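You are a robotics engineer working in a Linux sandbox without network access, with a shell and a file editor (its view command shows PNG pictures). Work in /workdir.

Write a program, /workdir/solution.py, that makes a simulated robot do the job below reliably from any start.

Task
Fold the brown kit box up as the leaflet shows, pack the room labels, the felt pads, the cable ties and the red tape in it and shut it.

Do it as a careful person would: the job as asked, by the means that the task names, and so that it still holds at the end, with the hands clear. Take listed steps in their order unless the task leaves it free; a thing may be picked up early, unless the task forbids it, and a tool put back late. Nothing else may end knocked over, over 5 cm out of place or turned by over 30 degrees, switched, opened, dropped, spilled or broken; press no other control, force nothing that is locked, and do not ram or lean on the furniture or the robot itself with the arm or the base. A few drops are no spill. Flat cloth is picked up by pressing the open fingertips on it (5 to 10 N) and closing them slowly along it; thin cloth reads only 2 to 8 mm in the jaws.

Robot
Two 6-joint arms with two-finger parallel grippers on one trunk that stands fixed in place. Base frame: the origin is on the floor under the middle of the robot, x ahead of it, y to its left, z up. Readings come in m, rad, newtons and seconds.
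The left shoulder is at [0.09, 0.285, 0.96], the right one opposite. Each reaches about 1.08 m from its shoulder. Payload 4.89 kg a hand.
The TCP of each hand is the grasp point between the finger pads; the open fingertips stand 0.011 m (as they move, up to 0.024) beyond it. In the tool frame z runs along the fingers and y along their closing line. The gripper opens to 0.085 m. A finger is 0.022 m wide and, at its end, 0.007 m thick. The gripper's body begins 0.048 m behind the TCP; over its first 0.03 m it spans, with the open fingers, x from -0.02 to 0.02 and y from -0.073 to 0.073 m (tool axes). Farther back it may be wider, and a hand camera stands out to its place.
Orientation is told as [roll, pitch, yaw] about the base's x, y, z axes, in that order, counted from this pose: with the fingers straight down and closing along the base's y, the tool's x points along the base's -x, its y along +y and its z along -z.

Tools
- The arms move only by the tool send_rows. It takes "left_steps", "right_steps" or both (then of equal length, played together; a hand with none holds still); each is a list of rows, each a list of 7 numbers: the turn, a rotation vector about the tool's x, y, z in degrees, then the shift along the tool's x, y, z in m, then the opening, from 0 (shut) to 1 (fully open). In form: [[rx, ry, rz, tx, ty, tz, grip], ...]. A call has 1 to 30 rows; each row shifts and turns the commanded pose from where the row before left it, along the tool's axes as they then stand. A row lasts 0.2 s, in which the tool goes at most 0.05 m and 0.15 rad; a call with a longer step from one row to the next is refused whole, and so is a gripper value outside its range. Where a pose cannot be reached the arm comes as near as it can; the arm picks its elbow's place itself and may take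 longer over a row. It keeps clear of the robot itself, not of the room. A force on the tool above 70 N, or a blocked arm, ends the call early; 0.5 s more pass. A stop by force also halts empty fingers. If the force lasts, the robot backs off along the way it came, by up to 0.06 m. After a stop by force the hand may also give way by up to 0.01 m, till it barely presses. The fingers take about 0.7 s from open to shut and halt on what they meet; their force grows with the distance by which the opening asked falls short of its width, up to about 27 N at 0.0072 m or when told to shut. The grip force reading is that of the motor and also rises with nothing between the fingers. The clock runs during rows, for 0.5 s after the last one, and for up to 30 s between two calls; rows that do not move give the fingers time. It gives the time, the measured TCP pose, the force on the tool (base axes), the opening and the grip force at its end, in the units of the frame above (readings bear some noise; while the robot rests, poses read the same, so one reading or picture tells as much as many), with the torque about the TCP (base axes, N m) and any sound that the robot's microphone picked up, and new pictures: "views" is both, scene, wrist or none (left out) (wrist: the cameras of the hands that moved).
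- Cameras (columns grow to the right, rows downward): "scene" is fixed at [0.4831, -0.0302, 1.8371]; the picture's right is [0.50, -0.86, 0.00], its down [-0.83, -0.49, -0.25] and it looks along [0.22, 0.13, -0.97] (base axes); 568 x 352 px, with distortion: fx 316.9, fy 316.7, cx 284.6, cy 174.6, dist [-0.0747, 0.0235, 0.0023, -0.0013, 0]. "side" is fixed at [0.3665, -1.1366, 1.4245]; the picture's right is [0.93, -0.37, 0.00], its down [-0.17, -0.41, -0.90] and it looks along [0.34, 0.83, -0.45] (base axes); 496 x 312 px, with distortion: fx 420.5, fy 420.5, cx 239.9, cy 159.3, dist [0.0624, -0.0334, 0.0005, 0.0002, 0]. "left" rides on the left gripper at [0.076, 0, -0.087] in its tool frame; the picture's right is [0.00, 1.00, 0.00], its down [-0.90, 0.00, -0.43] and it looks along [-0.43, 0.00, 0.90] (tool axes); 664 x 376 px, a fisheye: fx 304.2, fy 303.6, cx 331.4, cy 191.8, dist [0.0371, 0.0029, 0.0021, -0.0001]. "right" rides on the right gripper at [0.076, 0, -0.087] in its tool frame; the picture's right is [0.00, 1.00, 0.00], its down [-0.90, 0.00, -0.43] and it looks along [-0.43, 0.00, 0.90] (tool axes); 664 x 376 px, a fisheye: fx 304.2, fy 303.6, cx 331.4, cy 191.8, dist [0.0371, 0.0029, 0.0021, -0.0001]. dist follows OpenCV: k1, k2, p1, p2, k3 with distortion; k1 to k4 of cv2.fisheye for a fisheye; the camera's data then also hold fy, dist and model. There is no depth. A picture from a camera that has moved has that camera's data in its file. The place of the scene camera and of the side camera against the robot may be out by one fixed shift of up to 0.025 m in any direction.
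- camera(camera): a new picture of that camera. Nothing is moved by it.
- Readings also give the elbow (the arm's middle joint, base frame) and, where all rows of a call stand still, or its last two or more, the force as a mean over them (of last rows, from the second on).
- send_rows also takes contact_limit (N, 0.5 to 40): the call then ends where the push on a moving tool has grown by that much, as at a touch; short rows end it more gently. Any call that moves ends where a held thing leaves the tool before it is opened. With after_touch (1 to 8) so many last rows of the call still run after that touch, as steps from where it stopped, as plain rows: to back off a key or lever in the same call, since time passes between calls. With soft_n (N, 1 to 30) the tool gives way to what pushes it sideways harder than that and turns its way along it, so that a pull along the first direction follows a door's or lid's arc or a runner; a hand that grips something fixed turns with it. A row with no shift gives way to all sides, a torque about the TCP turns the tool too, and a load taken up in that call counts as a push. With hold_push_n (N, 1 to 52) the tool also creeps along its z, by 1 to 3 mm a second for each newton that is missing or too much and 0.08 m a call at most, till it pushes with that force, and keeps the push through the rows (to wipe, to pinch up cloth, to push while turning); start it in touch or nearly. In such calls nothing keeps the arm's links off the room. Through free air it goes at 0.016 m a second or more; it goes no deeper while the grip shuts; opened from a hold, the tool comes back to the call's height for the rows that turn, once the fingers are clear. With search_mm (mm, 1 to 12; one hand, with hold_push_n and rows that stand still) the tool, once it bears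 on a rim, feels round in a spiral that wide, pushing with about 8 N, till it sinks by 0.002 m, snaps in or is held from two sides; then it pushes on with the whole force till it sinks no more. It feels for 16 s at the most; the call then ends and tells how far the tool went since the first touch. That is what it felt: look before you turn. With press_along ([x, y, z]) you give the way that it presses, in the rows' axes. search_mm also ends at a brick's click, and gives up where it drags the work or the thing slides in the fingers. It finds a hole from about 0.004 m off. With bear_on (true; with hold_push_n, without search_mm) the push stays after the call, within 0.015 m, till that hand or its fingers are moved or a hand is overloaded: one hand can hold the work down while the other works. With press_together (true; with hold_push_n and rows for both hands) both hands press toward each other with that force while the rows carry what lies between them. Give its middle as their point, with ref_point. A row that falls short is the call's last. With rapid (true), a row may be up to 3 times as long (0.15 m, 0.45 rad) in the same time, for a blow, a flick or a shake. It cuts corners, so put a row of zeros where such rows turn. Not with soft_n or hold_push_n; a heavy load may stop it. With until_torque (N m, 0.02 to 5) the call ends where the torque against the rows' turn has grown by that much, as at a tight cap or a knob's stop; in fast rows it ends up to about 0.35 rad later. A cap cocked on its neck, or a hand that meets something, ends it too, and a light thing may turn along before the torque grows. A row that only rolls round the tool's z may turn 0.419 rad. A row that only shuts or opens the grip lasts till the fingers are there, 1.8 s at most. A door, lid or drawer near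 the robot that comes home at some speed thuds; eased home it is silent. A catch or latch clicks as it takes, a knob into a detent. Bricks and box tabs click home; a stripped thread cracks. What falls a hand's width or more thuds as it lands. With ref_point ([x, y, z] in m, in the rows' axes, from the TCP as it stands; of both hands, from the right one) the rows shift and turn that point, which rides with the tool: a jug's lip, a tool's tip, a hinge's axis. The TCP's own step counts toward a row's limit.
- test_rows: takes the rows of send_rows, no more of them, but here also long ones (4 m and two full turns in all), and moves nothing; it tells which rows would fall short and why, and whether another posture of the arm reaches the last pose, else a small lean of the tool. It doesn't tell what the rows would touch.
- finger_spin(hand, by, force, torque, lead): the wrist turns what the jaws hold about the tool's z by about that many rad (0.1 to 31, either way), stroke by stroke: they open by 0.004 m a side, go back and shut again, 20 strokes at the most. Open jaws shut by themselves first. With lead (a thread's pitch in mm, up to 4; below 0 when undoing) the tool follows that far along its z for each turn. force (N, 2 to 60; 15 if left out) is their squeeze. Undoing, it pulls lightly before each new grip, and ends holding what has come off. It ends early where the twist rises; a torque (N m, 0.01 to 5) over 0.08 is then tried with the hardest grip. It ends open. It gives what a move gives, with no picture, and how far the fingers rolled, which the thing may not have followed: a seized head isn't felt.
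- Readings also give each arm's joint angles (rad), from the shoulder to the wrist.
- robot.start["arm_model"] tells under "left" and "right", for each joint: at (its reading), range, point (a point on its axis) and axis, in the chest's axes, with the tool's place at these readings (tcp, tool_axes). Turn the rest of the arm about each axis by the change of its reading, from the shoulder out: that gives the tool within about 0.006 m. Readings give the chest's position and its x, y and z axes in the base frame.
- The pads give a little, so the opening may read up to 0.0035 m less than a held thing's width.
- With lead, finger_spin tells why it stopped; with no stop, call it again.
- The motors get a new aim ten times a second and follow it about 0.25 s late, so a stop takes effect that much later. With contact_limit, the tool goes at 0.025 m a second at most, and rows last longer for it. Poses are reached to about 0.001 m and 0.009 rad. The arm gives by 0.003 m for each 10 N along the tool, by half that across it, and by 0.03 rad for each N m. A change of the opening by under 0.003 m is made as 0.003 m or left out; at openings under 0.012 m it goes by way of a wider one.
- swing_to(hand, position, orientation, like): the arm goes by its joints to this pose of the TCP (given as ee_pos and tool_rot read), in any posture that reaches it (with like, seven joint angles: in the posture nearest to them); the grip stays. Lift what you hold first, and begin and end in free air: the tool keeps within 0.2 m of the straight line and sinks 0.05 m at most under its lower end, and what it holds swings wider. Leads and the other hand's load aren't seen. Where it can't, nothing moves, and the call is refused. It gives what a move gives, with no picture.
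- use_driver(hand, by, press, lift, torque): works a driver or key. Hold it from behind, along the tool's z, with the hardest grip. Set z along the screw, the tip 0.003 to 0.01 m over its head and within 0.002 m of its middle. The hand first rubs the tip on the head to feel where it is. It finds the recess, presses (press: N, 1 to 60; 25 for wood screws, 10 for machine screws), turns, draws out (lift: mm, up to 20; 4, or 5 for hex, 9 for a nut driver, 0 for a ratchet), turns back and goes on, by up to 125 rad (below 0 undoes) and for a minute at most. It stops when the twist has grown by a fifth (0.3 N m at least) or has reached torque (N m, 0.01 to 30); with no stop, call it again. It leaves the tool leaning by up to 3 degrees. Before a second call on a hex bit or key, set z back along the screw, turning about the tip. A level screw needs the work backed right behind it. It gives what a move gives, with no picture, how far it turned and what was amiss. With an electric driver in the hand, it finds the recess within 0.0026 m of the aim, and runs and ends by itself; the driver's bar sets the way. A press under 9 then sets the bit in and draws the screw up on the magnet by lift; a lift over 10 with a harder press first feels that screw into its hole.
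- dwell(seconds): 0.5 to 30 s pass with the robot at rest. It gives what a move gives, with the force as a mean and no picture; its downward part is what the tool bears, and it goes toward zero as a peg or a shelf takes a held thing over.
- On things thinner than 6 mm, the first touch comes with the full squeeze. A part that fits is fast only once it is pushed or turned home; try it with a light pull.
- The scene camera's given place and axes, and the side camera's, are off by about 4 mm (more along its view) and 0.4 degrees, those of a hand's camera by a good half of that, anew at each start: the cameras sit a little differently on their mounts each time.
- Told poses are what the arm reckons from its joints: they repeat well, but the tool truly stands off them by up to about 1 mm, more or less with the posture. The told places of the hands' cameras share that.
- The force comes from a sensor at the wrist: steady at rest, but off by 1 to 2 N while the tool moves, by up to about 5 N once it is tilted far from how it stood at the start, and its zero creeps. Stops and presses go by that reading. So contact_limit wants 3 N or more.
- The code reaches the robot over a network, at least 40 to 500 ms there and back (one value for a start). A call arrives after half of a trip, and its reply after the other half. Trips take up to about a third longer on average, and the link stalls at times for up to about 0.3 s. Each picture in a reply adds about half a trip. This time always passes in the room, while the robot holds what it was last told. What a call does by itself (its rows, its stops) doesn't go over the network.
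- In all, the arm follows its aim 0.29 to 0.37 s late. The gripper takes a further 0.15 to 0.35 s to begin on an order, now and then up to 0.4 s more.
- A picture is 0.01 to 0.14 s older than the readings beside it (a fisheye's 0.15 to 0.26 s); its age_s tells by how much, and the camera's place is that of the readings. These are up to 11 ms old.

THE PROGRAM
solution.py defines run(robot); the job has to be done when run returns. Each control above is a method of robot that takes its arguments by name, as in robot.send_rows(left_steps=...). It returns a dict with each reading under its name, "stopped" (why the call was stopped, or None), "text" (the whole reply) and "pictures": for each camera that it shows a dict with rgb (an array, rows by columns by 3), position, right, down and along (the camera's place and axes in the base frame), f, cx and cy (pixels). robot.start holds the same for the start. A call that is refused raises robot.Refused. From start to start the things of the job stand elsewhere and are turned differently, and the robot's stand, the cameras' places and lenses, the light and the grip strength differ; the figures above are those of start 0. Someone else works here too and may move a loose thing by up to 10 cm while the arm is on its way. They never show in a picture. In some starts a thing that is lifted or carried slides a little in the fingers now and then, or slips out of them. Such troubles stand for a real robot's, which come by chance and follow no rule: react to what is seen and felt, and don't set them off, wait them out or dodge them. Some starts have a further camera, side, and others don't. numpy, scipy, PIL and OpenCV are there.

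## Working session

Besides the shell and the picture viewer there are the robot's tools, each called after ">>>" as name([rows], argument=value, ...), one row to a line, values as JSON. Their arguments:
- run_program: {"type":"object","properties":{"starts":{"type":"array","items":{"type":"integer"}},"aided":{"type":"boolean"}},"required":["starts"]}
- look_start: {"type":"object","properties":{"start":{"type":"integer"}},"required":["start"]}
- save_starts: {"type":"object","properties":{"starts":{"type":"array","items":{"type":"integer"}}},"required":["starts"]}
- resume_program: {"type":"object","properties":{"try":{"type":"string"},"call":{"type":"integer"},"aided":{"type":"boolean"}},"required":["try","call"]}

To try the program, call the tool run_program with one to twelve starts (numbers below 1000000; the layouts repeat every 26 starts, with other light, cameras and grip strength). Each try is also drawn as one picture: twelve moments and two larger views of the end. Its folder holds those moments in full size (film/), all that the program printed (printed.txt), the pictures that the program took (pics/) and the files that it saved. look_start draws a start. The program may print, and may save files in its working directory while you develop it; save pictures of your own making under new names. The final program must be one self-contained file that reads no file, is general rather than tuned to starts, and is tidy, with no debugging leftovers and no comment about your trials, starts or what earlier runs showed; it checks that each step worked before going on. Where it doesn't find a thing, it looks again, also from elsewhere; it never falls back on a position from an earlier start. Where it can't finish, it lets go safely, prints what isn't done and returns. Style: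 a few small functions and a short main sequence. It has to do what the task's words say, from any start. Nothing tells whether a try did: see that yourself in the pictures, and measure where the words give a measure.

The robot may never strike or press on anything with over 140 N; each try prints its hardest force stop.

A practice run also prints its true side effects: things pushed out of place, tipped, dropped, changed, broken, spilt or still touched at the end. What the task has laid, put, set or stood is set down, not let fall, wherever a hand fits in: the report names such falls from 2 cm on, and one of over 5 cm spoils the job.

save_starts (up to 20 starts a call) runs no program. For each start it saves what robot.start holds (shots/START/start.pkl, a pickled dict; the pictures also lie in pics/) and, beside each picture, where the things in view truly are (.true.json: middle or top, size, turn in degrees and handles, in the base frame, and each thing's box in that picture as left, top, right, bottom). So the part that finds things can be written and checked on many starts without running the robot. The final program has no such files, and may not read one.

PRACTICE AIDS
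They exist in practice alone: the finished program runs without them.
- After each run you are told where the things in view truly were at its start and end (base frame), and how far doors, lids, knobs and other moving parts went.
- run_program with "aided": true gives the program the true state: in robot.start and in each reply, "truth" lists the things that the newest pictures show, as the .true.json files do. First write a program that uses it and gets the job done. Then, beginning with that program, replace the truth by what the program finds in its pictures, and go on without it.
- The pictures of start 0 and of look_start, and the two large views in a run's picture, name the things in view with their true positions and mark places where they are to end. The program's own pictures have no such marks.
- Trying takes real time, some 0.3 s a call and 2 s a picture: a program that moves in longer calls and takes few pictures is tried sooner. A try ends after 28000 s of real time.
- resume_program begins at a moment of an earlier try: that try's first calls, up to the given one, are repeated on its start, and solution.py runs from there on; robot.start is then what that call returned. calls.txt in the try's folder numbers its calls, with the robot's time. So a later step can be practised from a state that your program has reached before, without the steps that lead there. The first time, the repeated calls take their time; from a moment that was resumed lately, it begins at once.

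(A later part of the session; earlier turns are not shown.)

```bash
cd /workdir && cat src/f_pack.py src/g_main.py
```

```text
# ---------------------------------------------------------------- the lid

def rising(degrees):
    """The direction that points toward the lid's end and rises by an angle."""
    return rot(X, degrees) @ Y


def on_lid(wall, lid, distance, outside=0):
    """A point on the lid, so far from its hinge, for these folds of the back wall and the lid."""
    return (0, 86.5, CARD / 2) + 55 * rising(wall) + distance * rising(wall + lid) + outside * rising(wall + lid - 90)


def grab_front_wall(job, arm):
    """Steadies the box by its front wall, with the hand leaning out of the lid's way."""
    axes = rot(Y, 45) @ DOWN
    arm.travel(job.at((45, -83, 28) - 110 * axes[:, 2], axes, 40))
    arm.move([job.at((45, -83, 28), axes, 40)] + stay(2) + stay(6, 0))
    require(7 < arm.width() < 13, "the front wall is not between the fingers")


def release_front_wall(arm):
    arm.move(stay(4, 28))
    arm.back_out(130)


def open_lid(job):
    """Folds the back wall and the lid up, so that they stand open."""
    arm = prepare(job, "open")
    holder = job.other(arm)
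    holder.leave()
    look(job, arm, STATIONS["open"][1], ["back wall"])
    grab_front_wall(job, holder)
    axes = tool(-rising(50), Y)

    def push(wall, lid, distance):
        return job.at(on_lid(wall, lid, distance, 2) - 11 * rising(140), axes)

    def wedge(wall, lid):
        return job.at(on_lid(wall, lid, 163) - 13 * rising(140) - 20 * rising(50), axes)

    arm.travel(job.at((0, 380, 150), axes))
    arm.move([job.at((0, 360, 9), axes), job.at((0, 318, 9), axes)] + stay(2), step=30)
    way = [wedge(*folds) for folds in ((9, 0), (20, 3), (28, 6), (36, 9))]
    way += [push(wall, 10, distance) for wall, distance in ((45, 140), (55, 135), (65, 130), (75, 125), (82, 120), (90, 120))]
    arm.move(way + [push(90, 25, 120), push(90, 38, 120)], step=30)
    job.dwell(8)
    arm.move([push(90, 20, 120)] + [push(wall, 10, 120) for wall in (90, 75, 60, 45)] + [job.at((0, 340, 130), axes)])
    release_front_wall(holder)
    park(job, job.other(job.packer()))
    job.state.update({"back wall": 42, "lid": 18})
    look(job, job.packer(), -100, ["back wall"])
    require(job.state["back wall"] > 25, "the lid does not stand open")


def astride_hinge(job, rise, y=89, z=48):
    """The lower finger backs the wall; the upper one bears the lid down as the hand rises."""
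    return job.at((0, y, z), tool(-rising(rise), X), 85, -Z)


def bring_lid_over(job, arm):
    def push(wall, lid, distance, rise):
        bulge = 7 * max(0, np.sin(np.radians(rise + 90 - wall - lid)))
        return job.at(on_lid(wall, lid, distance, 2 + bulge), tool(-rising(rise), X), 85, Z)

    arm.travel(job.at((0, 330, 150), tool(-rising(30), X), 85), OVER_LID)
    grab_front_wall(job, job.other(arm))
    arm.move([push(40, 10, 100, 30)] + stay(1))
    job.state.update({"back wall": 70, "lid": 55})
    way = [(55, 12, 100, 30), (70, 14, 95, 35), (82, 16, 90, 40), (90, 22, 85, 45), (90, 35, 80, 50), (90, 48, 78, 54)]
    arm.move([push(*stop) for stop in way] + [astride_hinge(job, 57)] + stay(2), step=20)
    release_front_wall(job.other(arm))


def at_front(job, y, z, rise):
    """The left hand's waypoint at the box's front, leaning as far as it must to reach."""
    slant = job.stance.slant
    return job.at((slant, y, z + 7 * np.sin(np.radians(slant))), rot(Y, slant) @ tool(-rising(rise), -Y))


def tuck_flap(job, arm, widest):
    """Bends the flap in, with the lid open by an angle at most, and leads it down behind the front wall."""
    def on_flap(gap, flap):
        gap = min(gap, widest)
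        tip = on_lid(90, 90 - gap, 163) + 28 * rising(180 - gap + flap) + CARD / 2 * rising(90 - gap + flap)
        return at_front(job, *(tip - 11 * rising(13))[1:], 103)

    arm.travel(at_front(job, -150, 190, 103))
    arm.move([on_flap(32, 25)] + stay(2))
    for stop in ((28, 55), (27, 70), (27, 85), (27, 98), (25, 106), (20, 106), (16, 106), (13, 106)):
        arm.move([on_flap(*stop)] + stay(2), step=8)
    job.other(arm).move([astride_hinge(job, 76)] + stay(3), turn=3)
    arm.move([at_front(job, -105, 70, 103), at_front(job, -105, 125, 103)], step=20)


def press_lid(job, arm):
    arm.travel(at_front(job, -70, 125, 90))
    arm.move([at_front(job, -74, 100, 90)] + stay(2), step=20)
    zero = arm.force()
    require(not arm.move([at_front(job, -79, 64, 90)], step=4, contact_limit=15), "the flap is not behind the wall")
    for z in range(57, 35, -3):
        arm.move([at_front(job, -79, z, 90)] + stay(3))
        if arm.force()[2] - zero[2] > 30:
            break
    job.dwell(10)
    arm.move([at_front(job, -79, 70, 90), at_front(job, -130, 170, 90)], step=20)


def lid_gap(job, arm):
    """The angle by which the lid stands open, seen from the side."""
    look(job, arm, -40, ["back wall", "lid", "flap"], slant=40)
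    return 180 - job.state["back wall"] - job.state["lid"]


def shut_lid(job):
    """One hand brings the lid over and backs the wall; the other tucks the flap in and presses."""
    back, front = job.right, job.left
    gap = lid_gap(job, front) if job.state["back wall"] > 60 else 90
    if gap > 40:
        look(job, job.packer(), -100)
        bring_lid_over(job, back)
    else:
        back.travel(astride_hinge(job, 57, 160, 150))
        back.move([astride_hinge(job, 57, 105, 52), astride_hinge(job, 57)] + stay(2), step=15)
    if gap > 10:
        tuck_flap(job, front, gap)
    press_lid(job, front)
    back.move([astride_hinge(job, 70, 100, 55), astride_hinge(job, 68, 160, 150)], step=20)
    park(job, back)
    job.expect(90, "back wall", "lid", "flap", "right back ear", "left back ear")
    require(lid_gap(job, front) < 6, "the lid does not stay shut")


# ---------------------------------------------------------------- packing

SLOTS = {"felt pads": (-40, 27, 0), "red tape": (-35, -32, -90), "room labels": (38, 29, 0), "cable ties": (38, -28, 0)}


def grip_over(job, arm, good, z, opening):
    """The waypoint with the fingertips across a good, so high over its foot.

    Far out to the side, where a wall may stand, the hand leans to keep the forearm in.
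    """
    toward = bearing(arm.shoulder - good["place"])
    outward = np.sign(arm.shoulder[1])
    lean = np.clip((outward * good["place"][1] - 465) / 4.5, 0, 14)
    axes = rot(X, outward * lean) @ tool(-Z, heading(toward + wrap(good["yaw"] - toward, 180)))
    return good["place"] + (job.table + 10) * Z - (z - 6 + tip_length(good["size"][1])) * axes[:, 2], axes, opening


def freest_yaw(job, view, good):
    """The way to take a round good that leaves the fingers the most room."""
    pads = np.array([(x, side * y, 0) for x in range(-14, 15, 4) for y in range(38, 56, 3) for side in (1, -1)])
    middle = good["place"] + (job.state["z"] + 15) * Z

    def room(yaw):
        spots = view.spots(middle + pads @ rot(Z, yaw).T, job.state)[None]
        return (sample(view.table, spots) + 0.8 * sample(~view.seen, spots)).mean() - 0.001 * abs(yaw - good["yaw"])

    return max(good["yaw"] + np.arange(-90, 90, 10), key=room)


def seek(job, arm, name):
    """Looks for a good from high over the tray and over the box, then with the fixed cameras."""
    for y in (-320, -60):
        point = job.point((0, y, 0))
        arm.travel(camera_over(arm, point, heading(bearing(arm.shoulder - point)), 340))
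        good = find_good(job.view(arm.name, point), job.state, name)
        if good:
            return good
    park(job, arm)
    for camera in job.fixed_cameras:
        good = find_good(job.view(camera, point, 600), job.state, name)
        if good:
            return good
    raise Trouble(f"the {name} can't be seen")


def hover(job, arm, name):
    """Brings the open hand over a good, looking until the good is seen right under it."""
    for _ in range(5):
        good = job.goods[name] or seek(job, arm, name)
        arm.travel(grip_over(job, arm, good, 115, min(good["size"][1] + 24, 85)))
        view = job.view(arm.name, good["place"], 220)
        job.goods[name] = seen = find_good(view, job.state, name)
        if seen and seen["size"][0] == seen["size"][1]:
            seen["yaw"] = freest_yaw(job, view, {**seen, "yaw": good["yaw"]})
        if seen and seen["fit"] > 0.7 and np.linalg.norm(seen["place"] - good["place"]) < 8:
            break
    require(seen, f"the {name} can't be seen")
    return seen


def is_packed(job, good):
    """Whether a good lies on the box's floor, clear of where the lid's wings and flap come down."""
    corners = good_solid(good["name"], good["size"], *good["place"][:2], good["yaw"], 0) - job.point((0, 0, 0))
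    x, y, _ = (corners @ box_frame(job.state)[0]).T
    return abs(x).max() < 87 and y.min() > -72 and y.max() < 74


def carry_good(job, arm, good):
    """Takes a good to its place in the box. Returns whether the fingers had room to take it."""
    name, width = good["name"], good["size"][1]
    x, y, turn = SLOTS[name]

    def put(z, opening):
        return *job.at((x, y, z), rot(Z, turn) @ DOWN, width)[:2], opening

    arm.travel(grip_over(job, arm, good, 70, min(width + 22, 85)), clear=0)
    if arm.move([grip_over(job, arm, good, 6, None)], step=5, contact_limit=8):
        return False
    arm.move(stay(5, 0))
    require(abs(arm.width() - width) < 5, f"the {name} is not between the fingers")
    job.goods[name] = None
    job.lifted.add(name)
    arm.travel(put(40, 0), clear=100, carrying=True)
    arm.move([put(8, 0)], step=4, contact_limit=4, carrying=True)
    require(arm.width() > width - 8, f"the {name} has slipped")
    arm.move(stay(4, width + 9) + [put(110, None)])
    job.goods[name] = {**good, "place": job.point((x, y, 0)) * (1, 1, 0), "yaw": job.state["yaw"] + turn}
    return True


def nudge_good(job, arm, good):
    """Slides a good out of a tight place, with the fingertips pressed on its top."""
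    arm.travel(grip_over(job, arm, {**good, "yaw": good["yaw"] + 90}, 70, 30), clear=0)
    require(arm.move([(arm.place - 70 * Z, None, None)], step=4, contact_limit=3), f"the {good['name']} was not felt")
    way = (job.point((0, 0, 0)) - good["place"]) * (1, 1, 0)
    start = arm.place - Z
    arm.move([(start, None, None), (start + 22 * way / np.linalg.norm(way), None, None)] + stay(1), step=5)
    arm.back_out()


def pack(job, name):
    """A good that has slipped into the box is taken up again and set down, if the fingers have room."""
    arm = job.packer()
    for _ in range(5):
        good = hover(job, arm, name)
        if is_packed(job, good) and name not in job.lifted:
            return
        if not carry_good(job, arm, good) and not is_packed(job, good):
            nudge_good(job, arm, good)
        job.lifted.discard(name)
    raise Trouble(f"the {name} does not lie in the box")


def check_goods(job):
    """Sees once more, box and goods in one picture, that all lie inside."""
    for _ in range(3):
        look(job, job.packer(), -100)
        job.goods = {name: find_good(job.last_view, job.state, name) for name in GOODS}
        doubtful = [name for name, good in job.goods.items() if not (good and is_packed(job, good))]
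        for name in doubtful:
            pack(job, name)
        if not doubtful:
            return

# ---------------------------------------------------------------- the job

def let_go(job):
    """Sets down what is carried, opens the fingers and draws both hands back along them."""
    for arm in sorted((job.left, job.right), key=lambda arm: arm.pressing is not None):
        try:
            if arm.opening == 0 and arm.width() > 15:
                arm.move([(np.array([*arm.place[:2], job.table + 25]), None, None)], step=4, contact_limit=4)
            if arm.pose()[0][2] < job.table + 200:
                if arm.pressing is None:
                    arm.move(stay(2, min(max(arm.width() + 10, 30), 85)))
                arm.back_out(100)
        except (Trouble, job.robot.Refused) as trouble:
            print(f"The {arm.name} hand is not clear: {trouble}")


def attempt(job, step, *details, tries=4):
    """Does a step, and begins it again after a trouble."""
    title = " ".join([step.__name__.replace("_", " "), *details])
    for _ in range(tries):
        try:
            return step(job, *details)
        except (Trouble, job.robot.Refused) as trouble:
            print(f"{title}: {trouble}")
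            let_go(job)
    raise Trouble(title)


def run(robot):
    job = Job(robot)
    try:
        attempt(job, survey)
        for side in sorted(HANDS, key=lambda side: side != job.stance.handle):
            attempt(job, fold_side, side)
        for end in ("back", "front"):
            for side in ("right", "left"):
                attempt(job, fold_ear, side, end)
        attempt(job, raise_front_wall)
        attempt(job, roll_front_wall)
        attempt(job, raise_back_wall)
        for side in ("left", "right"):
            attempt(job, fold_wing, side)
        attempt(job, fold_flap)
        attempt(job, open_lid)
        for name in GOODS:
            attempt(job, pack, name)
        attempt(job, check_goods)
        attempt(job, shut_lid)
        print("The box is folded, packed and shut.")
    except Trouble as step:
        print(f"Not done: {step}, and the steps after it.")
```

```bash
cd /workdir && cat src/b_vision.py src/d_find.py; cat dev/hook.py; cat dev/sm; cat dev/mv
```

```text
# ---------------------------------------------------------------- seeing

def project(picture, points):
    """Pixels and depths of base-frame points in a picture."""
    rays = points - 1000 * np.asarray(picture["position"])
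    x, y, z = (rays @ np.asarray(picture[axis]) for axis in ("right", "down", "along"))
    k = picture.get("dist", np.zeros(5))
    if picture.get("model") == "fisheye":
        radius = np.hypot(x, y) + 1e-9
        angle = np.arctan2(radius, z)
        scale = angle * np.polyval([*k[3::-1], 1], angle ** 2) / radius
        u, v = x * scale, y * scale
    else:
        x, y = x / np.maximum(z, 1), y / np.maximum(z, 1)
        r2 = np.minimum(x * x + y * y, 2)
        scale = np.polyval([k[4], k[1], k[0], 1], r2)
        u = x * scale + 2 * k[2] * x * y + k[3] * (r2 + 2 * x * x)
        v = y * scale + 2 * k[3] * x * y + k[2] * (r2 + 2 * y * y)
    pixels = [picture["f"] * u + picture["cx"], picture.get("fy", picture["f"]) * v + picture["cy"]]
    return np.stack(pixels, -1), z


def sample(image, spots):
    return cv2.remap(image.astype(np.float32), spots.astype(np.float32), None, cv2.INTER_LINEAR)


def depth(edge, points):
    """How far points lie inside the table's front edge (its inward bearing and its distance)."""
    return points[..., :2] @ heading(edge[0])[:2] - edge[1]


class View:
    """A picture redrawn as a map of the table's plane, one pixel to the millimetre."""

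    def __init__(self, camera, picture, centre, half, blobs=(), edge=None, tint=None):
        self.camera, self.height = camera, centre[2]
        self.eye = 1000 * np.asarray(picture["position"])
        self.axes = np.column_stack([picture[axis] for axis in ("right", "down", "along")])
        self.corner = np.asarray(centre[:2]) - half
        grid = np.stack(np.meshgrid(*[np.arange(2.0 * half)] * 2), -1) + self.corner
        pixels, _ = project(picture, np.dstack([grid, np.full(grid.shape[:2], self.height)]))
        rgb = np.asarray(picture["rgb"], np.float32)
        clear = np.pad(np.ones(np.array(rgb.shape[:2]) - 4, np.uint8), 2)
        for point, radius in blobs:
            pixel, distance = project(picture, point)
            if distance > 20:
                size = picture["f"] * radius / np.linalg.norm(point - self.eye)
                cv2.circle(clear, tuple(int(p) for p in pixel), int(size), 0, -1)
        self.seen = sample(clear, pixels) > 0.5
        self.rgb = cv2.GaussianBlur(sample(rgb, pixels), (0, 0), 1) + 3
        self.tint = self.balance(tint)
        self.sort_colours(depth(edge, grid) > 8 if edge else False)

    def balance(self, tint):
        """Takes the light's colour out, so that the grey table reads 1. Returns the table's tint."""
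        colours = self.rgb[self.seen]
        require(len(colours), "the camera's view is blocked")
        colours = colours[colours[:, 1] >= 0.45 * np.percentile(colours[:, 1], 90)]
        warmth = np.log(colours[:, 0] / colours[:, 2])
        if tint is not None and (greyish := abs(warmth - tint) < 0.2).sum() > 500:
            colours, warmth = colours[greyish], warmth[greyish]
        low, high = np.percentile(warmth, [10, 45])
        grey = np.median(colours[(warmth >= low) & (warmth <= high)], axis=0)
        self.rgb /= grey
        return np.log(grey[0] / grey[2])

    def sort_colours(self, on_table):
        """Tells the card from the grey table and from the redder floor."""
        red, green, blue = self.rgb.transpose(2, 0, 1)
        self.hue = cv2.cvtColor(cv2.GaussianBlur(self.rgb, (0, 0), 1), cv2.COLOR_RGB2HSV)[..., 0]
        self.brown, warmth = red - blue, np.log(red / blue)
        brownish = self.seen & (warmth > 0.3) & (red > 0.2)
        self.card = brownish & (self.hue > np.where(on_table, 20, 27)) & (self.hue < 41)
        self.table = self.seen & (abs(warmth) < 0.25) & (green > 0.4)
        self.ground = self.table | brownish & ~self.card & (self.hue < 26)
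        self.evidence = self.card.astype(np.float32) - self.ground

    def spots(self, points, state):
        """Where base-frame points show on the map, given how the camera sits on its mount."""
        mount = np.array([state.get((self.camera, i), 0.0) for i in range(6)])
        rays = points - self.eye - self.axes @ mount[:3]
        rays = rays + np.cross(self.axes @ np.radians(mount[3:]), rays)
        return self.eye[:2] + rays[..., :2] * (self.height - self.eye[2]) / rays[..., 2:] - self.corner

    def cover(self, solids, state):
        """The part of the map that convex solids cover."""
        mask = np.zeros(self.seen.shape, np.uint8)
        for solid in solids:
            hull = cv2.convexHull(np.round(8 * self.spots(solid, state)).astype(np.int32))
            cv2.fillConvexPoly(mask, hull, 1, shift=3)
        return mask


def outline_matches(view, state, reach):
    """Points on the box's expected outline, each with the card's edge found across it."""
    solids, first, rows = box_solids(state), 0, []
    spots = view.spots(np.vstack(solids), state)
    for solid in solids:
        hull = first + cv2.convexHull(spots[first:first + len(solid)].astype(np.float32), returnPoints=False)[:, 0]
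        first += len(solid)
        for i, j in zip(hull, np.roll(hull, -1)):
            length = np.linalg.norm(spots[j] - spots[i])
            rows += [(i, j, d / length) for d in np.arange(4, length - 3, 5)]
    i, j, t = (np.array(column) for column in zip(*rows))
    point = spots[i] + (spots[j] - spots[i]) * t[:, None]
    normal = (spots[j] - spots[i]) @ [[0, -1], [1, 0]]
    normal /= np.linalg.norm(normal, axis=1)[:, None]
    steps = np.arange(-reach - 4, reach + 5)
    across = point[:, None] + normal[:, None] * steps[:, None]
    covered = sample(view.cover(solids, state), across)[:, reach + 6:reach + 12].max(1) > 0.5
    brown, card, ground = (sample(layer, across) for layer in (view.brown, view.card, view.ground))
    drop = (brown[:, 3:-5] - brown[:, 5:-3]) * (card[:, :-8] > 0.5) * (ground[:, 8:] > 0.5)
    weight = np.maximum(drop - 0.5 * drop.max(1, keepdims=True), 0)
    weight *= abs(steps[4:-4] - steps[4:-4][drop.argmax(1), None]) <= 3
    keep = ~covered & (drop.max(1) > 0.03)
    found = (weight @ steps[4:-4])[keep] / weight.sum(1)[keep] + (point * normal).sum(1)[keep]
    return i[keep], j[keep], t[keep, None], normal[keep], found


def fit_box(views, state, freedom, reaches=(14, 8, 4, 4)):
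    """Fits the values named in freedom (with their spreads) to the card's outline in the views."""
    keys, spread = list(freedom), np.array(list(freedom.values()), float)
    prior = np.array([state.get(key, 0.0) for key in keys])

    def trial(change):
        return {**state, **dict(zip(keys, prior + change * spread))}

    def misses(change, matches):
        now = trial(change)
        corners, parts = np.vstack(box_solids(now)), []
        for view, (i, j, t, normal, found) in zip(views, matches):
            spots = view.spots(corners, now)
            parts.append(((spots[i] + (spots[j] - spots[i]) * t) * normal).sum(1) - found)
        return np.concatenate(parts)

    def costs(change, matches, slack):
        return np.concatenate([change, slack * np.arctan(misses(change, matches) / slack)])

    change = np.zeros(len(keys))
    for reach in reaches:
        matches = [outline_matches(view, trial(change), reach) for view in views]
        change = least_squares(costs, change, max_nfev=8, args=(matches, reach / 2)).x
    return trial(change), int((abs(misses(change, matches)) < 1.5).sum())


def search_box(view, state, yaws):
    """The box's place on a map, roughly: its shape is tried everywhere at each yaw."""
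    def shrink(image):
        return cv2.resize(image.astype(np.float32), None, fx=0.25, fy=0.25, interpolation=cv2.INTER_AREA)

    evidence, best = np.pad(shrink(view.evidence), 60), (-np.inf, state)
    for yaw in yaws:
        turned = {**state, "yaw": yaw}
        inside = shrink(view.cover(box_solids(turned), turned))
        around = cv2.dilate(inside, np.ones((11, 11))) - inside
        shape = inside / inside.sum() - around / around.sum()
        left, top, width, height = cv2.boundingRect((shape != 0).astype(np.uint8))
        scores = cv2.matchTemplate(evidence, shape[top:top + height, left:left + width], cv2.TM_CCORR)
        _, score, _, (column, row) = cv2.minMaxLoc(scores)
        if score > best[0]:
            best = score, {**turned, "x": state["x"] + 4 * (column - 60 - left), "y": state["y"] + 4 * (row - 60 - top)}
    return best


def scan_fold(view, state, name):
    """The fold angle of one panel that explains the map best, to about ten degrees."""
    def score(angle):
        trial = {**state, name: angle}
        return (view.evidence * view.cover(box_solids(trial), trial)).sum() - 2 * abs(angle - state.get(name, 0))

    return max([state.get(name, 0), *range(0, 101, 10)], key=score)


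def find_edge(views, state):
    """The table's front edge: the line before the box where the grey top begins."""
    centre, layers = np.array([state["x"], state["y"]]), []
    for view in views:
        clear = cv2.dilate(view.cover(box_solids(state), state), np.ones((15, 15))) == 0
        layers.append((view, view.table & clear, view.seen & ~view.table & clear))
    inward, sideways = np.meshgrid(np.arange(-320, 0, 2.0), np.arange(-420, 421, 10.0))

    def contrast(angle):
        points = centre + np.dstack([inward, sideways, 0 * inward]) @ rot(Z, angle).T[:, :2]
        points, total = np.dstack([points, np.full(inward.shape, state["z"])]), 0
        for view, table, beyond in layers:
            spots = view.spots(points, state)
            total = total + (sample(table, spots)[:, 4:] * sample(beyond, spots)[:, :-4]).sum(0)
        total = np.convolve(total, np.ones(4), "same")
        return total.max(), angle, centre @ heading(angle)[:2] + inward[0, total.argmax()] + 3

    rough = max(contrast(bearing(centre) + turn) for turn in range(-50, 51, 2))
    return max(contrast(rough[1] + turn) for turn in np.arange(-2, 2.1, 0.5))[1:]


def good_solid(name, size, x, y, yaw, floor):
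    """The corners of a good that lies on a floor; the tape is a ring."""
    if name == "red tape" and size[0] == size[1]:
        corners = [(*heading(a)[:2], z) for a in range(0, 360, 20) for z in (0, 2)]
    else:
        corners = [(a, b, z) for a in (-1, 1) for b in (-1, 1) for z in (0, 2)]
    return np.array(corners) * size / 2 @ rot(Z, yaw).T + (x, y, floor)


def fit_good(view, state, name, size, hull):
    """How well a good of this size explains a coloured patch, and where it then lies."""
    def overlap(pose):
        solid = good_solid(name, size, *pose, state["z"] + CARD)
        shape = cv2.convexHull(view.spots(solid, state).astype(np.float32))
        shared = cv2.intersectConvexConvex(shape, hull)[0]
        return shared / (cv2.contourArea(shape) + cv2.contourArea(hull) - shared)

    middle, sides, angle = cv2.minAreaRect(hull)
    lift = (CARD + size[2] / 2) / (view.eye[2] - view.height)
    middle = (1 - lift) * (middle + view.corner) + lift * view.eye[:2]
    guess = np.array([*middle, angle + 90 * (sides[0] < sides[1])])
    simplex = np.vstack([guess, guess + np.diag([3, 3, 6])])
    best = minimize(lambda pose: -overlap(pose), guess, method="Nelder-Mead", options={"initial_simplex": simplex, "xatol": 0.1})
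    return {"name": name, "fit": -best.fun, "place": np.array([*best.x[:2], 0]), "yaw": best.x[2], "size": size}


def colour_patches(view, hue, hue_range, least_chroma):
    """Convex outlines of the patches of a colour, also of those that print or glare cuts apart."""
    chroma = np.ptp(view.rgb, axis=2)
    mask = view.seen & (abs(wrap(view.hue - hue)) < hue_range) & (chroma > np.maximum(least_chroma, 0.17 * view.rgb.max(2)))
    mask = cv2.morphologyEx(mask.astype(np.uint8), cv2.MORPH_OPEN, np.ones((3, 3)))
    for gap in (9, 31, 61):
        joined = cv2.morphologyEx(mask, cv2.MORPH_CLOSE, np.ones((gap, gap)))
        for contour in cv2.findContours(joined, cv2.RETR_EXTERNAL, cv2.CHAIN_APPROX_SIMPLE)[0]:
            hull = cv2.convexHull(contour.astype(np.float32))
            if 500 < cv2.contourArea(hull) < 9000:
                yield hull


def find_good(view, state, name):
    """The patch of the good's colour that is most like the good, lying on any of its faces."""
    (length, width, height), *colour = GOODS[name]
    found = []
    for hull in colour_patches(view, *colour):
        for size, doubt in (((length, width, height), 0), ((length, height, width), 0.1), ((width, height, length), 0.1)):
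            good = fit_good(view, state, name, size, hull)
            if good["fit"] - doubt > 0.55 and np.hypot(*(good["place"][:2] - (state["x"], state["y"]))) < 660:
                found.append({**good, "fit": good["fit"] - doubt})
    return max(found, key=lambda good: good["fit"], default=None)

# ---------------------------------------------------------------- finding the box

def camera_over(arm, point, side, height, slant=0):
    """A waypoint from which the hand's camera looks down on a point, or as near as the arm gets."""
    tilt = rot(np.cross(Z, side), slant)
    axes = tilt @ tool(0.14 * side - Z, side)
    place = point + height * tilt @ Z - axes @ (76, 0, -87)
    while arm.spare_reach(place, axes) < 15:
        place = place + 10 * heading(bearing(arm.shoulder - place))
    return place, axes, 0


def freedom(job):
    """What may have changed since the last look, and by how much."""
    loose = [name for name in PANELS if name != "base" and "tab" not in name and name not in job.set_folds]
    return {"x": 10, "y": 10, "yaw": 3, **{name: 4 if abs(job.state.get(name, 0)) > 5 else 0.7 for name in loose}}


def locate(job, view, scan=()):
    """Fits the box to a view, from where it was and from where its shape now matches best."""
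    fits = []
    for start in (job.state, search_box(view, job.state, job.state["yaw"] + np.arange(-12, 13, 4))[1]):
        for name in scan:
            start = {**start, name: scan_fold(view, start, name)}
        fits.append(fit_box([view], start, {**freedom(job), **dict.fromkeys(scan, 8)}))
    state, support = max(fits, key=lambda fit: fit[1])
    if support > 40:
        job.state = state
    return support > 40


def search_room(job, camera="scene"):
    """Finds the box anywhere on the table, with a fixed camera."""
    view = job.view(camera, (650, -100), 750)
    score, state = search_box(view, {**job.state, "x": 650.0, "y": -100.0}, range(0, 360, 5))
    require(score > 0.7, "the box is not to be seen")
    job.state = fit_box([view], state, {"x": 20, "y": 20, "yaw": 5})[0]
    return view


def look(job, arm, y, scan=(), slant=0):
    """Looks at the box from above and updates its place and folds, unless nothing has moved."""
    if job.looked == (arm, y) and not scan:
        return
    if (arm.name, 0) not in job.state:
        calibrate(job, arm, y)
    clear = OVER_LID if job.state.get("back wall", 0) > 20 and arm is job.right else 130
    for _ in range(2):
        arm.travel(camera_over(arm, job.point((0, y, 0)), job.direction(X), 315, slant), clear)
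        if locate(job, job.view(arm.name, job.point((0, 70, 0))), scan):
            job.looked = arm, y
            return
        search_room(job)
    raise Trouble("the box is not where it was seen")


def park(job, arm):
    """Takes a hand to its own side, out of the other's way and out of the picture."""
    outward = heading(job.stance.parks[arm.name])
    arm.travel((arm.shoulder + 500 * outward + 40 * Z, tool(-Z, -outward), 0))


def calibrate(job, arm, y):
    """Looks at the blank from three sides, to learn how the hand's camera sits."""
    views = []
    for turn in (-85, 0, 85):
        point = job.point((0, y, 0))
        side = heading(bearing(arm.shoulder - point) + turn)
        arm.travel(camera_over(arm, point + 30 * side, side, 300))
        views.append(job.view(arm.name, job.point((0, 70, 0))))
        before = job.point((0, 70, 0))
        require(locate(job, views[-1]), "the blank is not where it was seen")
        require(len(views) == 1 or np.linalg.norm(job.point((0, 70, 0)) - before) < 12, "the blank has moved")
    mount = {(arm.name, i): 3 if i < 3 else 0.25 for i in range(6)}
    folds = {name: 4 for name in PANELS if abs(job.state.get(name, 0)) > 5}
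    job.expect(0, *PANELS.keys() - folds)
    job.state = fit_box(views, job.state, {"x": 10, "y": 10, "yaw": 3, **mount, **folds})[0]


def feel_table(job, arm):
    """Touches the lid lightly, for the table's height."""
    arm.travel(job.at((0, 200, 40), DOWN))
    require(arm.move([job.at((0, 200, -25), DOWN)], step=3, contact_limit=4), "no table was felt")
    job.table = arm.pose()[0][2] - tip_length(0) - CARD
    arm.back_out()


def survey(job):
    """Finds the blank, the table's edge and height, and roughly the goods."""
    if not job.stance:
        search_room(job)
        job.stance = SQUARE if job.left.distance(job.point((0, 0, 0))) < 1020 else ASKEW
    for arm in (job.left, job.right):
        park(job, arm)
    scene = search_room(job)
    in_scene = fit_box([scene], job.state, {"x": 20, "y": 20, "yaw": 5, "z": 15})[0]
    job.edge = find_edge([scene], in_scene)
    calibrate(job, job.right, 110)
    feel_table(job, job.right)
    error = box_frame(job.state)[1] - box_frame(in_scene)[1]
    if np.linalg.norm(error) > 45:
        raise Trouble("the blank has moved")
    for i, value in enumerate(scene.axes.T @ error):
        job.state["scene", i] = job.state.get(("scene", i), 0) + value
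    job.edge = find_edge([scene], job.state)
    for name in GOODS:
        job.goods[name] = find_good(scene, job.state, name)
    if job.stance is SQUARE:
        park(job, job.right)
        calibrate(job, job.left, -30)


# ---- development hooks
import pickle
np.set_printoptions(precision=1, suppress=True, linewidth=200)
def log(*a):
    with open('log.txt','a') as f: print(*a, file=f)
TRUTH = {}; NV=[0]
_hear = Job.hear
def hear(self, reply):
    _hear(self, reply)
    for t in reply.get('truth') or []: TRUTH[t['name'].replace('brown kit box ','').replace('lid wing','wing').replace('lid flap','flap')] = t
    if reply['stopped'] and 'as much as was asked' not in reply['stopped']: log('   !!', 'c%d' % NC[0], reply['stopped'][:60])
    if 'out of reach' in reply['text']: log('   !! reach', 'c%d' % NC[0], reply['text'][:900].replace('\n', ' | '), reply.get('left_joint angles'), reply.get('right_joint angles'), reply['left_ee_pos'], reply['right_ee_pos'])
Job.hear = hear
_view = Job.view
def view(self, camera, centre, half=420):
    v = _view(self, camera, centre, half)
    NV[0] += 1
    pickle.dump(dict(camera=camera, pic=self.reply['pictures'][camera], centre=centre, half=half, blobs=self.left.blobs()+self.right.blobs(), state=dict(self.state), edge=self.edge, tint=self.tints[camera], truth=dict(TRUTH), clock=self.reply['clock']), open('v%03d.pkl' % NV[0],'wb'))
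    return v
Job.view = view
def sh(k): return ''.join(w[0] for w in k.split()).upper() if k not in ('lid','flap') else k.upper()
import sys
MOCK = False
def flog(*a):
    with open('moves.txt','a') as f: print(*a, file=f)
def caller():
    f = sys._getframe(2); out = []
    while f and len(out) < 2:
        if f.f_code.co_name not in ('move','travel','dbg_move','back_out','dbg_look'): out.append('%s:%d' % (f.f_code.co_name, f.f_lineno))
        f = f.f_back
    return '<'.join(out)
def tang(): return ' '.join('%s=%.0f' % (sh(k), t['now']) for k, t in TRUTH.items() if abs(t.get('now', 0)) > 1.5)
_move = Arm.move
def dbg_move(self, *a, **k):
    try: return _move(self, *a, **k)
    finally:
        t = TRUTH.get('brown kit box', {})
        flog('c%d t%.0f' % (NC[0], self.job.reply['clock']), self.name[0], caller(), 'e', np.round(self.pose()[0]-self.place).astype(int), 'F', self.force(), 'w%.1f' % self.width(), 'g%.0f' % self.read('finger_force'), ('H%.0f' % self.job.other(self).force()[2]) if self.job.other(self).pressing is not None else '', 'K%d' % self.job.heard.count('click'), t.get('centre'), t.get('yaw'), t.get('tilt'), tang())
Arm.move = dbg_move
NC = [0]; _hear2 = Job.hear
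def hear2(self, reply):
    NC[0] += 1; _hear2(self, reply)
Job.hear = hear2
_locate = locate
def locate(job, view, scan=()):
    ok = _locate(job, view, scan); s = job.state; t = TRUTH.get('brown kit box')
    if t and not MOCK:
        off = ' '.join('%s=%.0f/%.0f' % (sh(k), s.get(k,0), TRUTH[k]['now']) for k in PANELS if k in TRUTH and (k in scan or abs(s.get(k,0)-TRUTH[k]['now']) > 5))
        log('  v%d' % NV[0], view.camera[0], '' if ok else 'LOST', 'err', np.array([s['x']-1000*t['centre'][0], s['y']-1000*t['centre'][1], wrap(s['yaw']-t['yaw'])]), off)
    else: log('  v%d' % NV[0], view.camera[0], '' if ok else 'LOST', '%.0f %.0f %.1f' % (s['x'], s['y'], s['yaw']), ' '.join('%s=%.0f' % (sh(k), s[k]) for k in scan))
    return ok
_attempt = attempt
def attempt(job, step, *details, **k):
    def wrapped(job, *d):
        log('c%d t%.0f' % (NC[0], job.reply['clock']), step.__name__, *d)
        try: return step(job, *d)
        except Exception as e:
            log('  TROUBLE c%d' % NC[0], repr(e)[:150]); raise
        finally: pickle.dump(dict(state=job.state, table=job.table, stance=job.stance is ASKEW, edge=job.edge, goods=job.goods, tints=job.tints, set_folds=job.set_folds, lifted=job.lifted, heard=job.heard, arms={a.name: (a.place, a.axes, a.opening, a.pressing, a.unloaded) for a in (job.left, job.right)}), open('job%03d.pkl' % NC[0], 'wb'))
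    wrapped.__name__ = step.__name__
    return _attempt(job, wrapped, *details, **k)

_hover = hover
def hover(job, arm, name):
    g = _hover(job, arm, name); t = TRUTH.get(name)
    e = (g['place'][:2] - 1000*np.array(t['centre'][:2]), wrap(g['yaw']-t['yaw'],180), t.get('tilt')) if t and not MOCK else ''
    log('  v%d' % NV[0], name, g['size'], 'fit %.2f' % g['fit'], 'box', (g['place']-job.point((0,0,0))) @ box_frame(job.state)[0][:, :2], *e)
    return g
#!/bin/bash
# summary of the latest (or given) run: troubles and large errors only
cd /workdir; n=${1:-$(ls runs | tail -1 | cut -d_ -f1)}
for d in runs/${n}_*; do echo "== $d $(tail -1 $d/calls.txt)"; python3 - $d <<'P'
import sys,re
step=''
for l in open(sys.argv[1]+'/log.txt'):
    l=l.rstrip()
    if l.startswith('c'): step=l; continue
    m=re.search(r'err \[ *(\S+) +(\S+) +(\S+?) *\]',l)
    big=m and 'survey' not in step and (max(abs(float(m[1])),abs(float(m[2])))>2.5 or abs(float(m[3]))>1.5)
    if 'TROUBLE' in l or 'LOST' in l or big or ('!!' in l and 'held thing' not in l): print('  ',step,'|',l.strip()[:130])
P
done
#!/bin/bash
# dev/mv RUNDIR FROM TO [fields regex to keep]
cd /workdir; awk -v a=$2 -v b=$3 '{c=substr($1,2)+0} c>=a && c<=b' runs/$1/moves.txt | python3 -c "
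import sys,re
keep=re.compile(r'^(${4:-.*})=')
for l in sys.stdin:
    l=re.sub(r'<\w+:\d+','',l.rstrip()); l=re.sub(r'\[0\.(\d+), (-?)0\.(\d+), 0\.(\d+)\]',r'\1,\2\3,\4',l).replace(' None','')
    l=re.sub(r'\[ *','[',re.sub(r' +',' ',l))
    print(' '.join(w for w in l.split() if '=' not in w or keep.match(w)))
"
```

```bash
cd /workdir && dev/mk && wc -l solution.py
```

```text
1395 solution.py
```

>>> run_program(starts=[3,24], aided=true)

```text
start 3: the program ran to its end; ended at 1029 s after 350 calls; force stops 0; side effects: none; picture: runs/054_start3/film.png
truly, at the start (base frame, m): brown kit box middle [0.459, -0.62, 0.741], turned 159.0 degrees; room labels middle [0.696, -0.392, 0.753], turned 145.0 degrees; brown kit box inside top [0.459, -0.622, 0.743], turned 159.0 degrees; felt pads middle [0.694, -0.305, 0.754], turned 137.0 degrees; cable ties middle [0.804, -0.229, 0.753], turned 144.0 degrees; red tape middle [0.782, -0.297, 0.753], turned 142.0 degrees; brown kit box right side middle [0.343, -0.576, 0.741], turned to 0.0 degrees (shut 90.0, open 0.0); brown kit box right front ear middle [0.384, -0.471, 0.741], turned to -0.0 degrees (shut 90.0, open 0.0); brown kit box front wall middle [0.5, -0.513, 0.741], turned to -0.0 degrees (shut 90.0, open 0.0); brown kit box wall top middle [0.511, -0.485, 0.741], turned to -0.0 degrees (shut 90.0, open 0.0); brown kit box inner wall middle [0.522, -0.456, 0.741], turned to -0.0 degrees (shut 90.0, open 0.0); brown kit box right back ear middle [0.303, -0.681, 0.741], turned to 0.0 degrees (shut 90.0, open 0.0); brown kit box back wall middle [0.419, -0.727, 0.741], turned to -0.0 degrees (shut 90.0, open 0.0); brown kit box left side middle [0.575, -0.664, 0.741], turned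 to 0.0 degrees (shut 90.0, open 0.0); brown kit box left front ear middle [0.615, -0.559, 0.741], turned to -0.0 degrees (shut 90.0, open 0.0); brown kit box left back ear middle [0.535, -0.77, 0.741], turned to 0.0 degrees (shut 90.0, open 0.0)
truly, at the end (base frame, m): brown kit box middle [0.521, -0.483, 0.741], turned 135.0 degrees; room labels middle [0.472, -0.476, 0.752], turned 136.0 degrees; brown kit box inside top [0.52, -0.484, 0.743], turned 135.0 degrees; felt pads middle [0.53, -0.53, 0.753], turned 136.0 degrees; cable ties middle [0.513, -0.435, 0.752], turned 135.0 degrees; red tape middle [0.568, -0.484, 0.752], turned 52.0 degrees; brown kit box right lid wing middle [0.453, -0.421, 0.774], turned to 89.9 degrees (shut 90.0, open 0.0); brown kit box wall top middle [0.579, -0.424, 0.797], turned to 87.2 degrees (shut 90.0, open 0.0); brown kit box right side middle [0.452, -0.415, 0.769], turned to 89.4 degrees (shut 90.0, open 0.0); brown kit box lid middle [0.516, -0.488, 0.796], turned to 92.7 degrees (shut 90.0, open 0.0); brown kit box right front ear middle [0.531, -0.377, 0.769], turned to 89.6 degrees (shut 90.0, open 0.0); brown kit box lid flap middle [0.574, -0.429, 0.772], turned to 85.8 degrees (shut 90.0, open 0.0); brown kit box inner wall middle [0.577, -0.426, 0.77], turned to 93.3 degrees (shut 90.0, open 0.0); brown kit box front wall middle [0.582, -0.421, 0.769], turned to 89.5 degrees (shut 90.0, open 0.0); brown kit box right back ear middle [0.414, -0.495, 0.769], turned to 89.5 degrees (shut 90.0, open 0.0); brown kit box back wall middle [0.459, -0.546, 0.769], turned to 87.7 degrees (shut 90.0, open 0.0)
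truly, parts that move: brown kit box right side turns from 90 (shut) to 0 (open) degrees: 0 at the start, 0 to 147.8 on the way, 89.4 at the end; brown kit box right front ear turns from 90 (shut) to 0 (open) degrees: -0 at the start, -32 to 147.6 on the way, 89.6 at the end; brown kit box front wall turns from 90 (shut) to 0 (open) degrees: -0 at the start, -0.1 to 90.5 on the way, 89.5 at the end; brown kit box wall top turns from 90 (shut) to 0 (open) degrees: -0 at the start, -1.3 to 90.1 on the way, 87.2 at the end; brown kit box inner wall turns from 90 (shut) to 0 (open) degrees: -0 at the start, -0 to 126 on the way, 93.3 at the end; brown kit box right back ear turns from 90 (shut) to 0 (open) degrees: 0 at the start, -32 to 147.3 on the way, 89.5 at the end; brown kit box back wall turns from 90 (shut) to 0 (open) degrees: -0 at the start, -0.3 to 90.5 on the way, 87.7 at the end; brown kit box left side turns from 90 (shut) to 0 (open) degrees: 0 at the start, 0 to 146.8 on the way, 89.8 at the end
The box is folded, packed and shut.

start 24: the program ran to its end; ended at 533 s after 183 calls; force stops 0; side effects: none; picture: runs/054_start24/film.png
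truly, at the start (base frame, m): brown kit box middle [0.464, -0.622, 0.741], turned 123.0 degrees; room labels middle [0.81, -0.403, 0.753], turned -127.0 degrees; brown kit box inside top [0.463, -0.623, 0.743], turned 123.0 degrees; felt pads middle [0.724, -0.402, 0.754], turned -135.0 degrees; cable ties middle [0.652, -0.289, 0.753], turned -128.0 degrees; red tape middle [0.719, -0.313, 0.753], turned -130.0 degrees; brown kit box right front ear middle [0.49, -0.457, 0.741], turned to -0.0 degrees (shut 90.0, open 0.0); brown kit box right side middle [0.396, -0.518, 0.741], turned to 0.0 degrees (shut 90.0, open 0.0); brown kit box front wall middle [0.56, -0.56, 0.741], turned to -0.0 degrees (shut 90.0, open 0.0); brown kit box wall top middle [0.585, -0.543, 0.741], turned to -0.0 degrees (shut 90.0, open 0.0); brown kit box inner wall middle [0.611, -0.526, 0.741], turned to -0.0 degrees (shut 90.0, open 0.0); brown kit box right back ear middle [0.302, -0.58, 0.741], turned to 0.0 degrees (shut 90.0, open 0.0); brown kit box back wall middle [0.368, -0.685, 0.741], turned to -0.0 degrees (shut 90.0, open 0.0); brown kit box left front ear middle [0.626, -0.664, 0.741], turned to -0.0 degrees (shut 90.0, open 0.0); brown kit box left side middle [0.532, -0.726, 0.741], turned to 0.0 degrees (shut 90.0, open 0.0)
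truly, at the end (base frame, m): brown kit box middle [0.486, -0.436, 0.741], turned -153.0 degrees; room labels middle [0.81, -0.403, 0.753], turned -127.0 degrees; brown kit box inside top [0.486, -0.437, 0.743], turned -153.0 degrees; felt pads middle [0.724, -0.402, 0.754], turned -135.0 degrees; cable ties middle [0.652, -0.289, 0.753], turned -128.0 degrees; red tape middle [0.719, -0.313, 0.753], turned -130.0 degrees; brown kit box right back ear middle [0.463, -0.545, 0.772], turned to 83.8 degrees (shut 90.0, open 0.0); brown kit box back wall middle [0.538, -0.538, 0.742], turned to 0.1 degrees (shut 90.0, open 0.0); brown kit box left back ear middle [0.587, -0.48, 0.772], turned to 84.6 degrees (shut 90.0, open 0.0); brown kit box lid middle [0.588, -0.634, 0.742], turned to -0.2 degrees (shut 90.0, open 0.0); brown kit box right side middle [0.398, -0.481, 0.769], turned to 84.7 degrees (shut 90.0, open 0.0); brown kit box left side middle [0.574, -0.39, 0.769], turned to 84.3 degrees (shut 90.0, open 0.0); brown kit box right lid wing middle [0.489, -0.689, 0.742], turned to 0.0 degrees (shut 90.0, open 0.0); brown kit box left lid wing middle [0.69, -0.586, 0.742], turned to 0.0 degrees (shut 90.0, open 0.0); brown kit box left front ear middle [0.509, -0.328, 0.772], turned to 86.5 degrees (shut 90.0, open 0.0); brown kit box right front ear middle [0.384, -0.392, 0.772], turned to 85.4 degrees (shut 90.0, open 0.0)
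truly, parts that move: brown kit box right front ear turns from 90 (shut) to 0 (open) degrees: -0 at the start, -28.2 to 147.1 on the way, 85.4 at the end; brown kit box right side turns from 90 (shut) to 0 (open) degrees: 0 at the start, 0 to 147 on the way, 84.7 at the end; brown kit box front wall turns from 90 (shut) to 0 (open) degrees: -0 at the start, -0.2 to 0.2 on the way, -0.2 at the end; brown kit box wall top turns from 90 (shut) to 0 (open) degrees: -0 at the start, -0 to -0 on the way, -0 at the end; brown kit box inner wall turns from 90 (shut) to 0 (open) degrees: -0 at the start, -0 to -0 on the way, -0 at the end; brown kit box right back ear turns from 90 (shut) to 0 (open) degrees: 0 at the start, -28.1 to 146.3 on the way, 83.8 at the end; brown kit box back wall turns from 90 (shut) to 0 (open) degrees: -0 at the start, -0 to 0.3 on the way, 0.1 at the end; brown kit box left front ear turns from 90 (shut) to 0 (open) degrees: -0 at the start, -27.9 to 148.7 on the way, 86.5 at the end
fold ear left front: the left front ear did not stay in
fold ear left front: the left front ear did not stay in
fold ear left front: the left front ear did not stay in
fold ear left front: the left front ear did not stay in
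Not done: fold ear left front, and the steps after it.
```

```bash
cd /workdir && dev/sm 054; tail -40 runs/054_start24/log.txt
```

```text
== runs/054_start24 183 532.9 s send_rows
   c82 t262 fold_ear right front | v17 l  err [ 1.  -3.1  0.2] RFE=-2/-13 LFE=-4/-13
   c109 t334 fold_ear left front | TROUBLE c119 Trouble('the left front ear did not stay in')
   c120 t371 fold_ear left front | TROUBLE c140 Trouble('the left front ear did not stay in')
   c141 t425 fold_ear left front | TROUBLE c161 Trouble('the left front ear did not stay in')
   c162 t479 fold_ear left front | TROUBLE c182 Trouble('the left front ear did not stay in')
== runs/054_start3 350 1028.7 s camera
   c82 t268 fold_ear right front | v16 l  err [1.1 3.2 0.2] RFE=-0/-15 LFE=-3/-13
  v4 r  err [-2.2 -2.3  0.4] 
  v5 r  err [ 1.  -3.7  0.4] 
c13 t36 fold_side left
  v6 r  err [-0.5 -1.2  0.4] 
  v7 r  err [-0.4 -1.1  0.1] 
  v8 r  err [-0.5 -1.1  0.1] 
  v9 r  err [ 0.2 -0.5  0.6] LS=87/87 LFE=0/-13 LBE=-1/-13
c37 t110 fold_side right
  v10 r  err [ 0.7 -1.3  0.4] LFE=-0/-13 LBE=-2/-13
  v11 r  err [ 1.2 -1.9  0.4] LFE=-1/-13 LBE=-3/-13
  v12 r  err [ 0.8 -1.7  0.2] RS=88/87 RFE=-1/-13 RBE=-0/-13 LFE=-1/-13 LBE=-5/-13
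c62 t194 fold_ear right back
  v13 r  err [ 1.7 -2.   0.2] RFE=-1/-13 RBE=87/84 LFE=-2/-13 LBE=-7/-13
c72 t228 fold_ear left back
  v14 r  err [ 1.  -1.3  0.3] RFE=-1/-13 LFE=-2/-13 LBE=89/85
c82 t262 fold_ear right front
  v15 l  err [ 0.  -0.3  0.4] RFE=-1/-13 LFE=-3/-13
  v16 l  err [-0.6 -0.4  0.2] RFE=-1/-13 LFE=-3/-13
  v17 l  err [ 1.  -3.1  0.2] RFE=-2/-13 LFE=-4/-13
  v18 l  err [ 1.4 -1.7  0.1] RFE=0/-13 LFE=-0/-13
  v19 l  err [ 1.4 -0.5  0.1] RFE=-0/-13 LFE=-1/-13
  v20 l  err [ 1.4 -0.6  0. ] RFE=87/86 LFE=-1/-13
c109 t334 fold_ear left front
  v21 l  err [ 1.2 -1.1  0. ] LFE=13/85
  TROUBLE c119 Trouble('the left front ear did not stay in')
c120 t371 fold_ear left front
  v22 l  err [ 1.3 -1.2  0. ] LFE=26/85
  v23 l  err [ 1.4 -1.1  0.1] LFE=33/85
  v24 l  err [ 2.  -1.   0.1] LFE=12/86
  TROUBLE c140 Trouble('the left front ear did not stay in')
c141 t425 fold_ear left front
  v25 l  err [ 1.8 -0.6  0.1] LFE=13/86
  v26 l  err [ 1.6 -0.8  0.2] LFE=15/86
  v27 l  err [ 1.5 -1.   0.1] LFE=4/86
  TROUBLE c161 Trouble('the left front ear did not stay in')
c162 t479 fold_ear left front
  v28 l  err [ 1.7 -1.2  0.1] LFE=4/86
  v29 l  err [ 0.8 -1.2  0.1] LFE=4/86
  v30 l  err [ 1.  -0.9  0.1] LFE=-7/86
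  TROUBLE c182 Trouble('the left front ear did not stay in')
```

View /workdir/runs/054_start3/film.png

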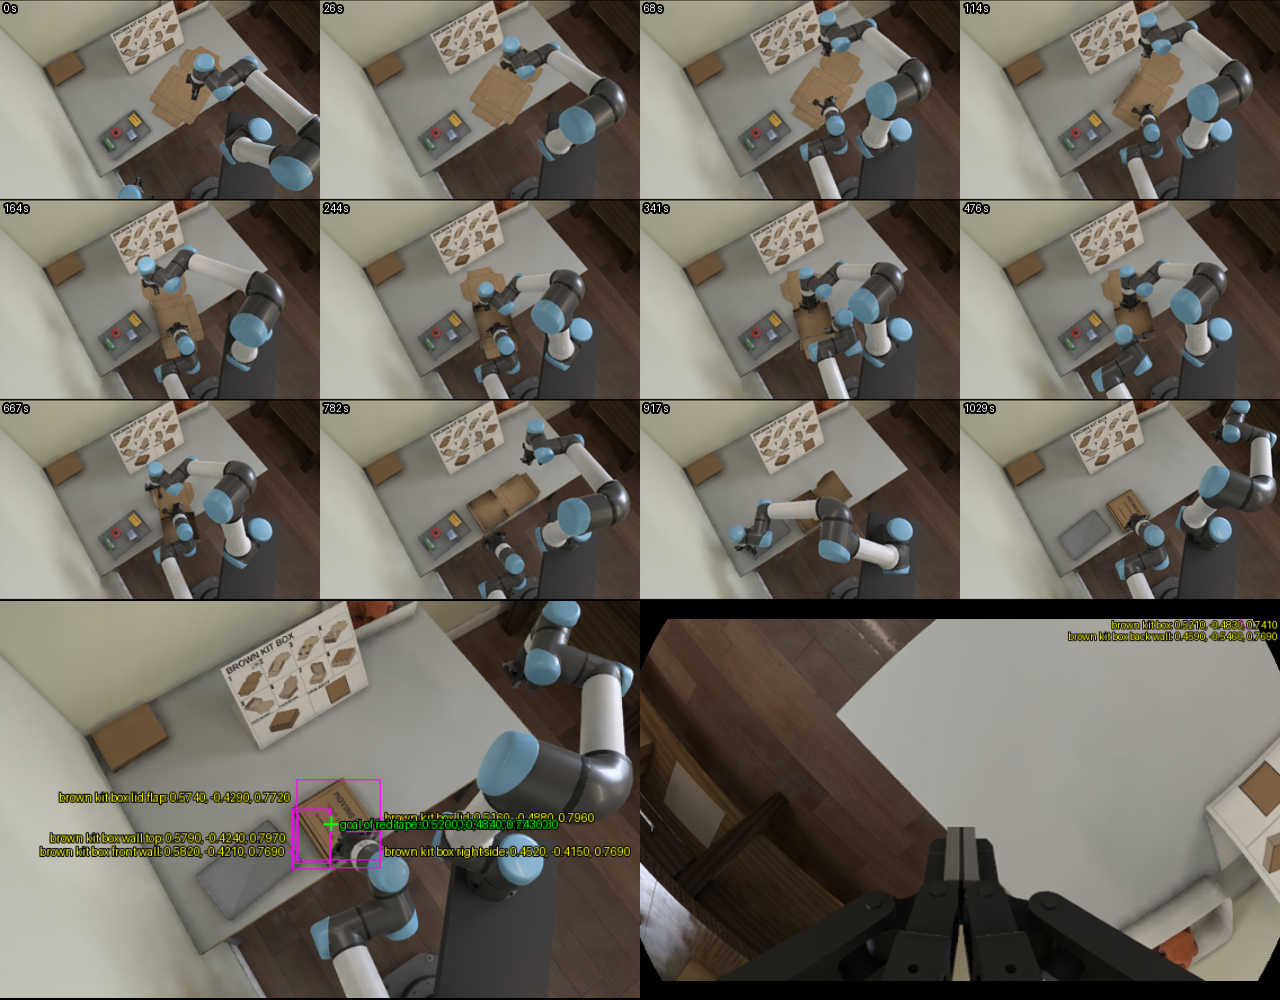

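```bash
cd /workdir && cat dev/show.py; python3 dev/show.py runs/054_start24/v021 runs/054_start24/v020
```

```text
exec(open('dev/t1.py').read())
ims=[]
for f in sys.argv[1:]:
    v=loadview('runs/'+f+'.pkl'); s=tstate(v)
    ims+= [crop(draw(v,s),v,s), crop(classes(v),v,s)]
grid(ims,2,1.0 if len(ims)<5 else 0.8)Traceback (most recent call last):
  File "/workdir/dev/show.py", line 4, in <module>
    v=loadview('runs/'+f+'.pkl'); s=tstate(v)
  File "<string>", line 20, in loadview
FileNotFoundError: [Errno 2] No such file or directory: 'runs/runs/054_start24/v021.pkl'
```

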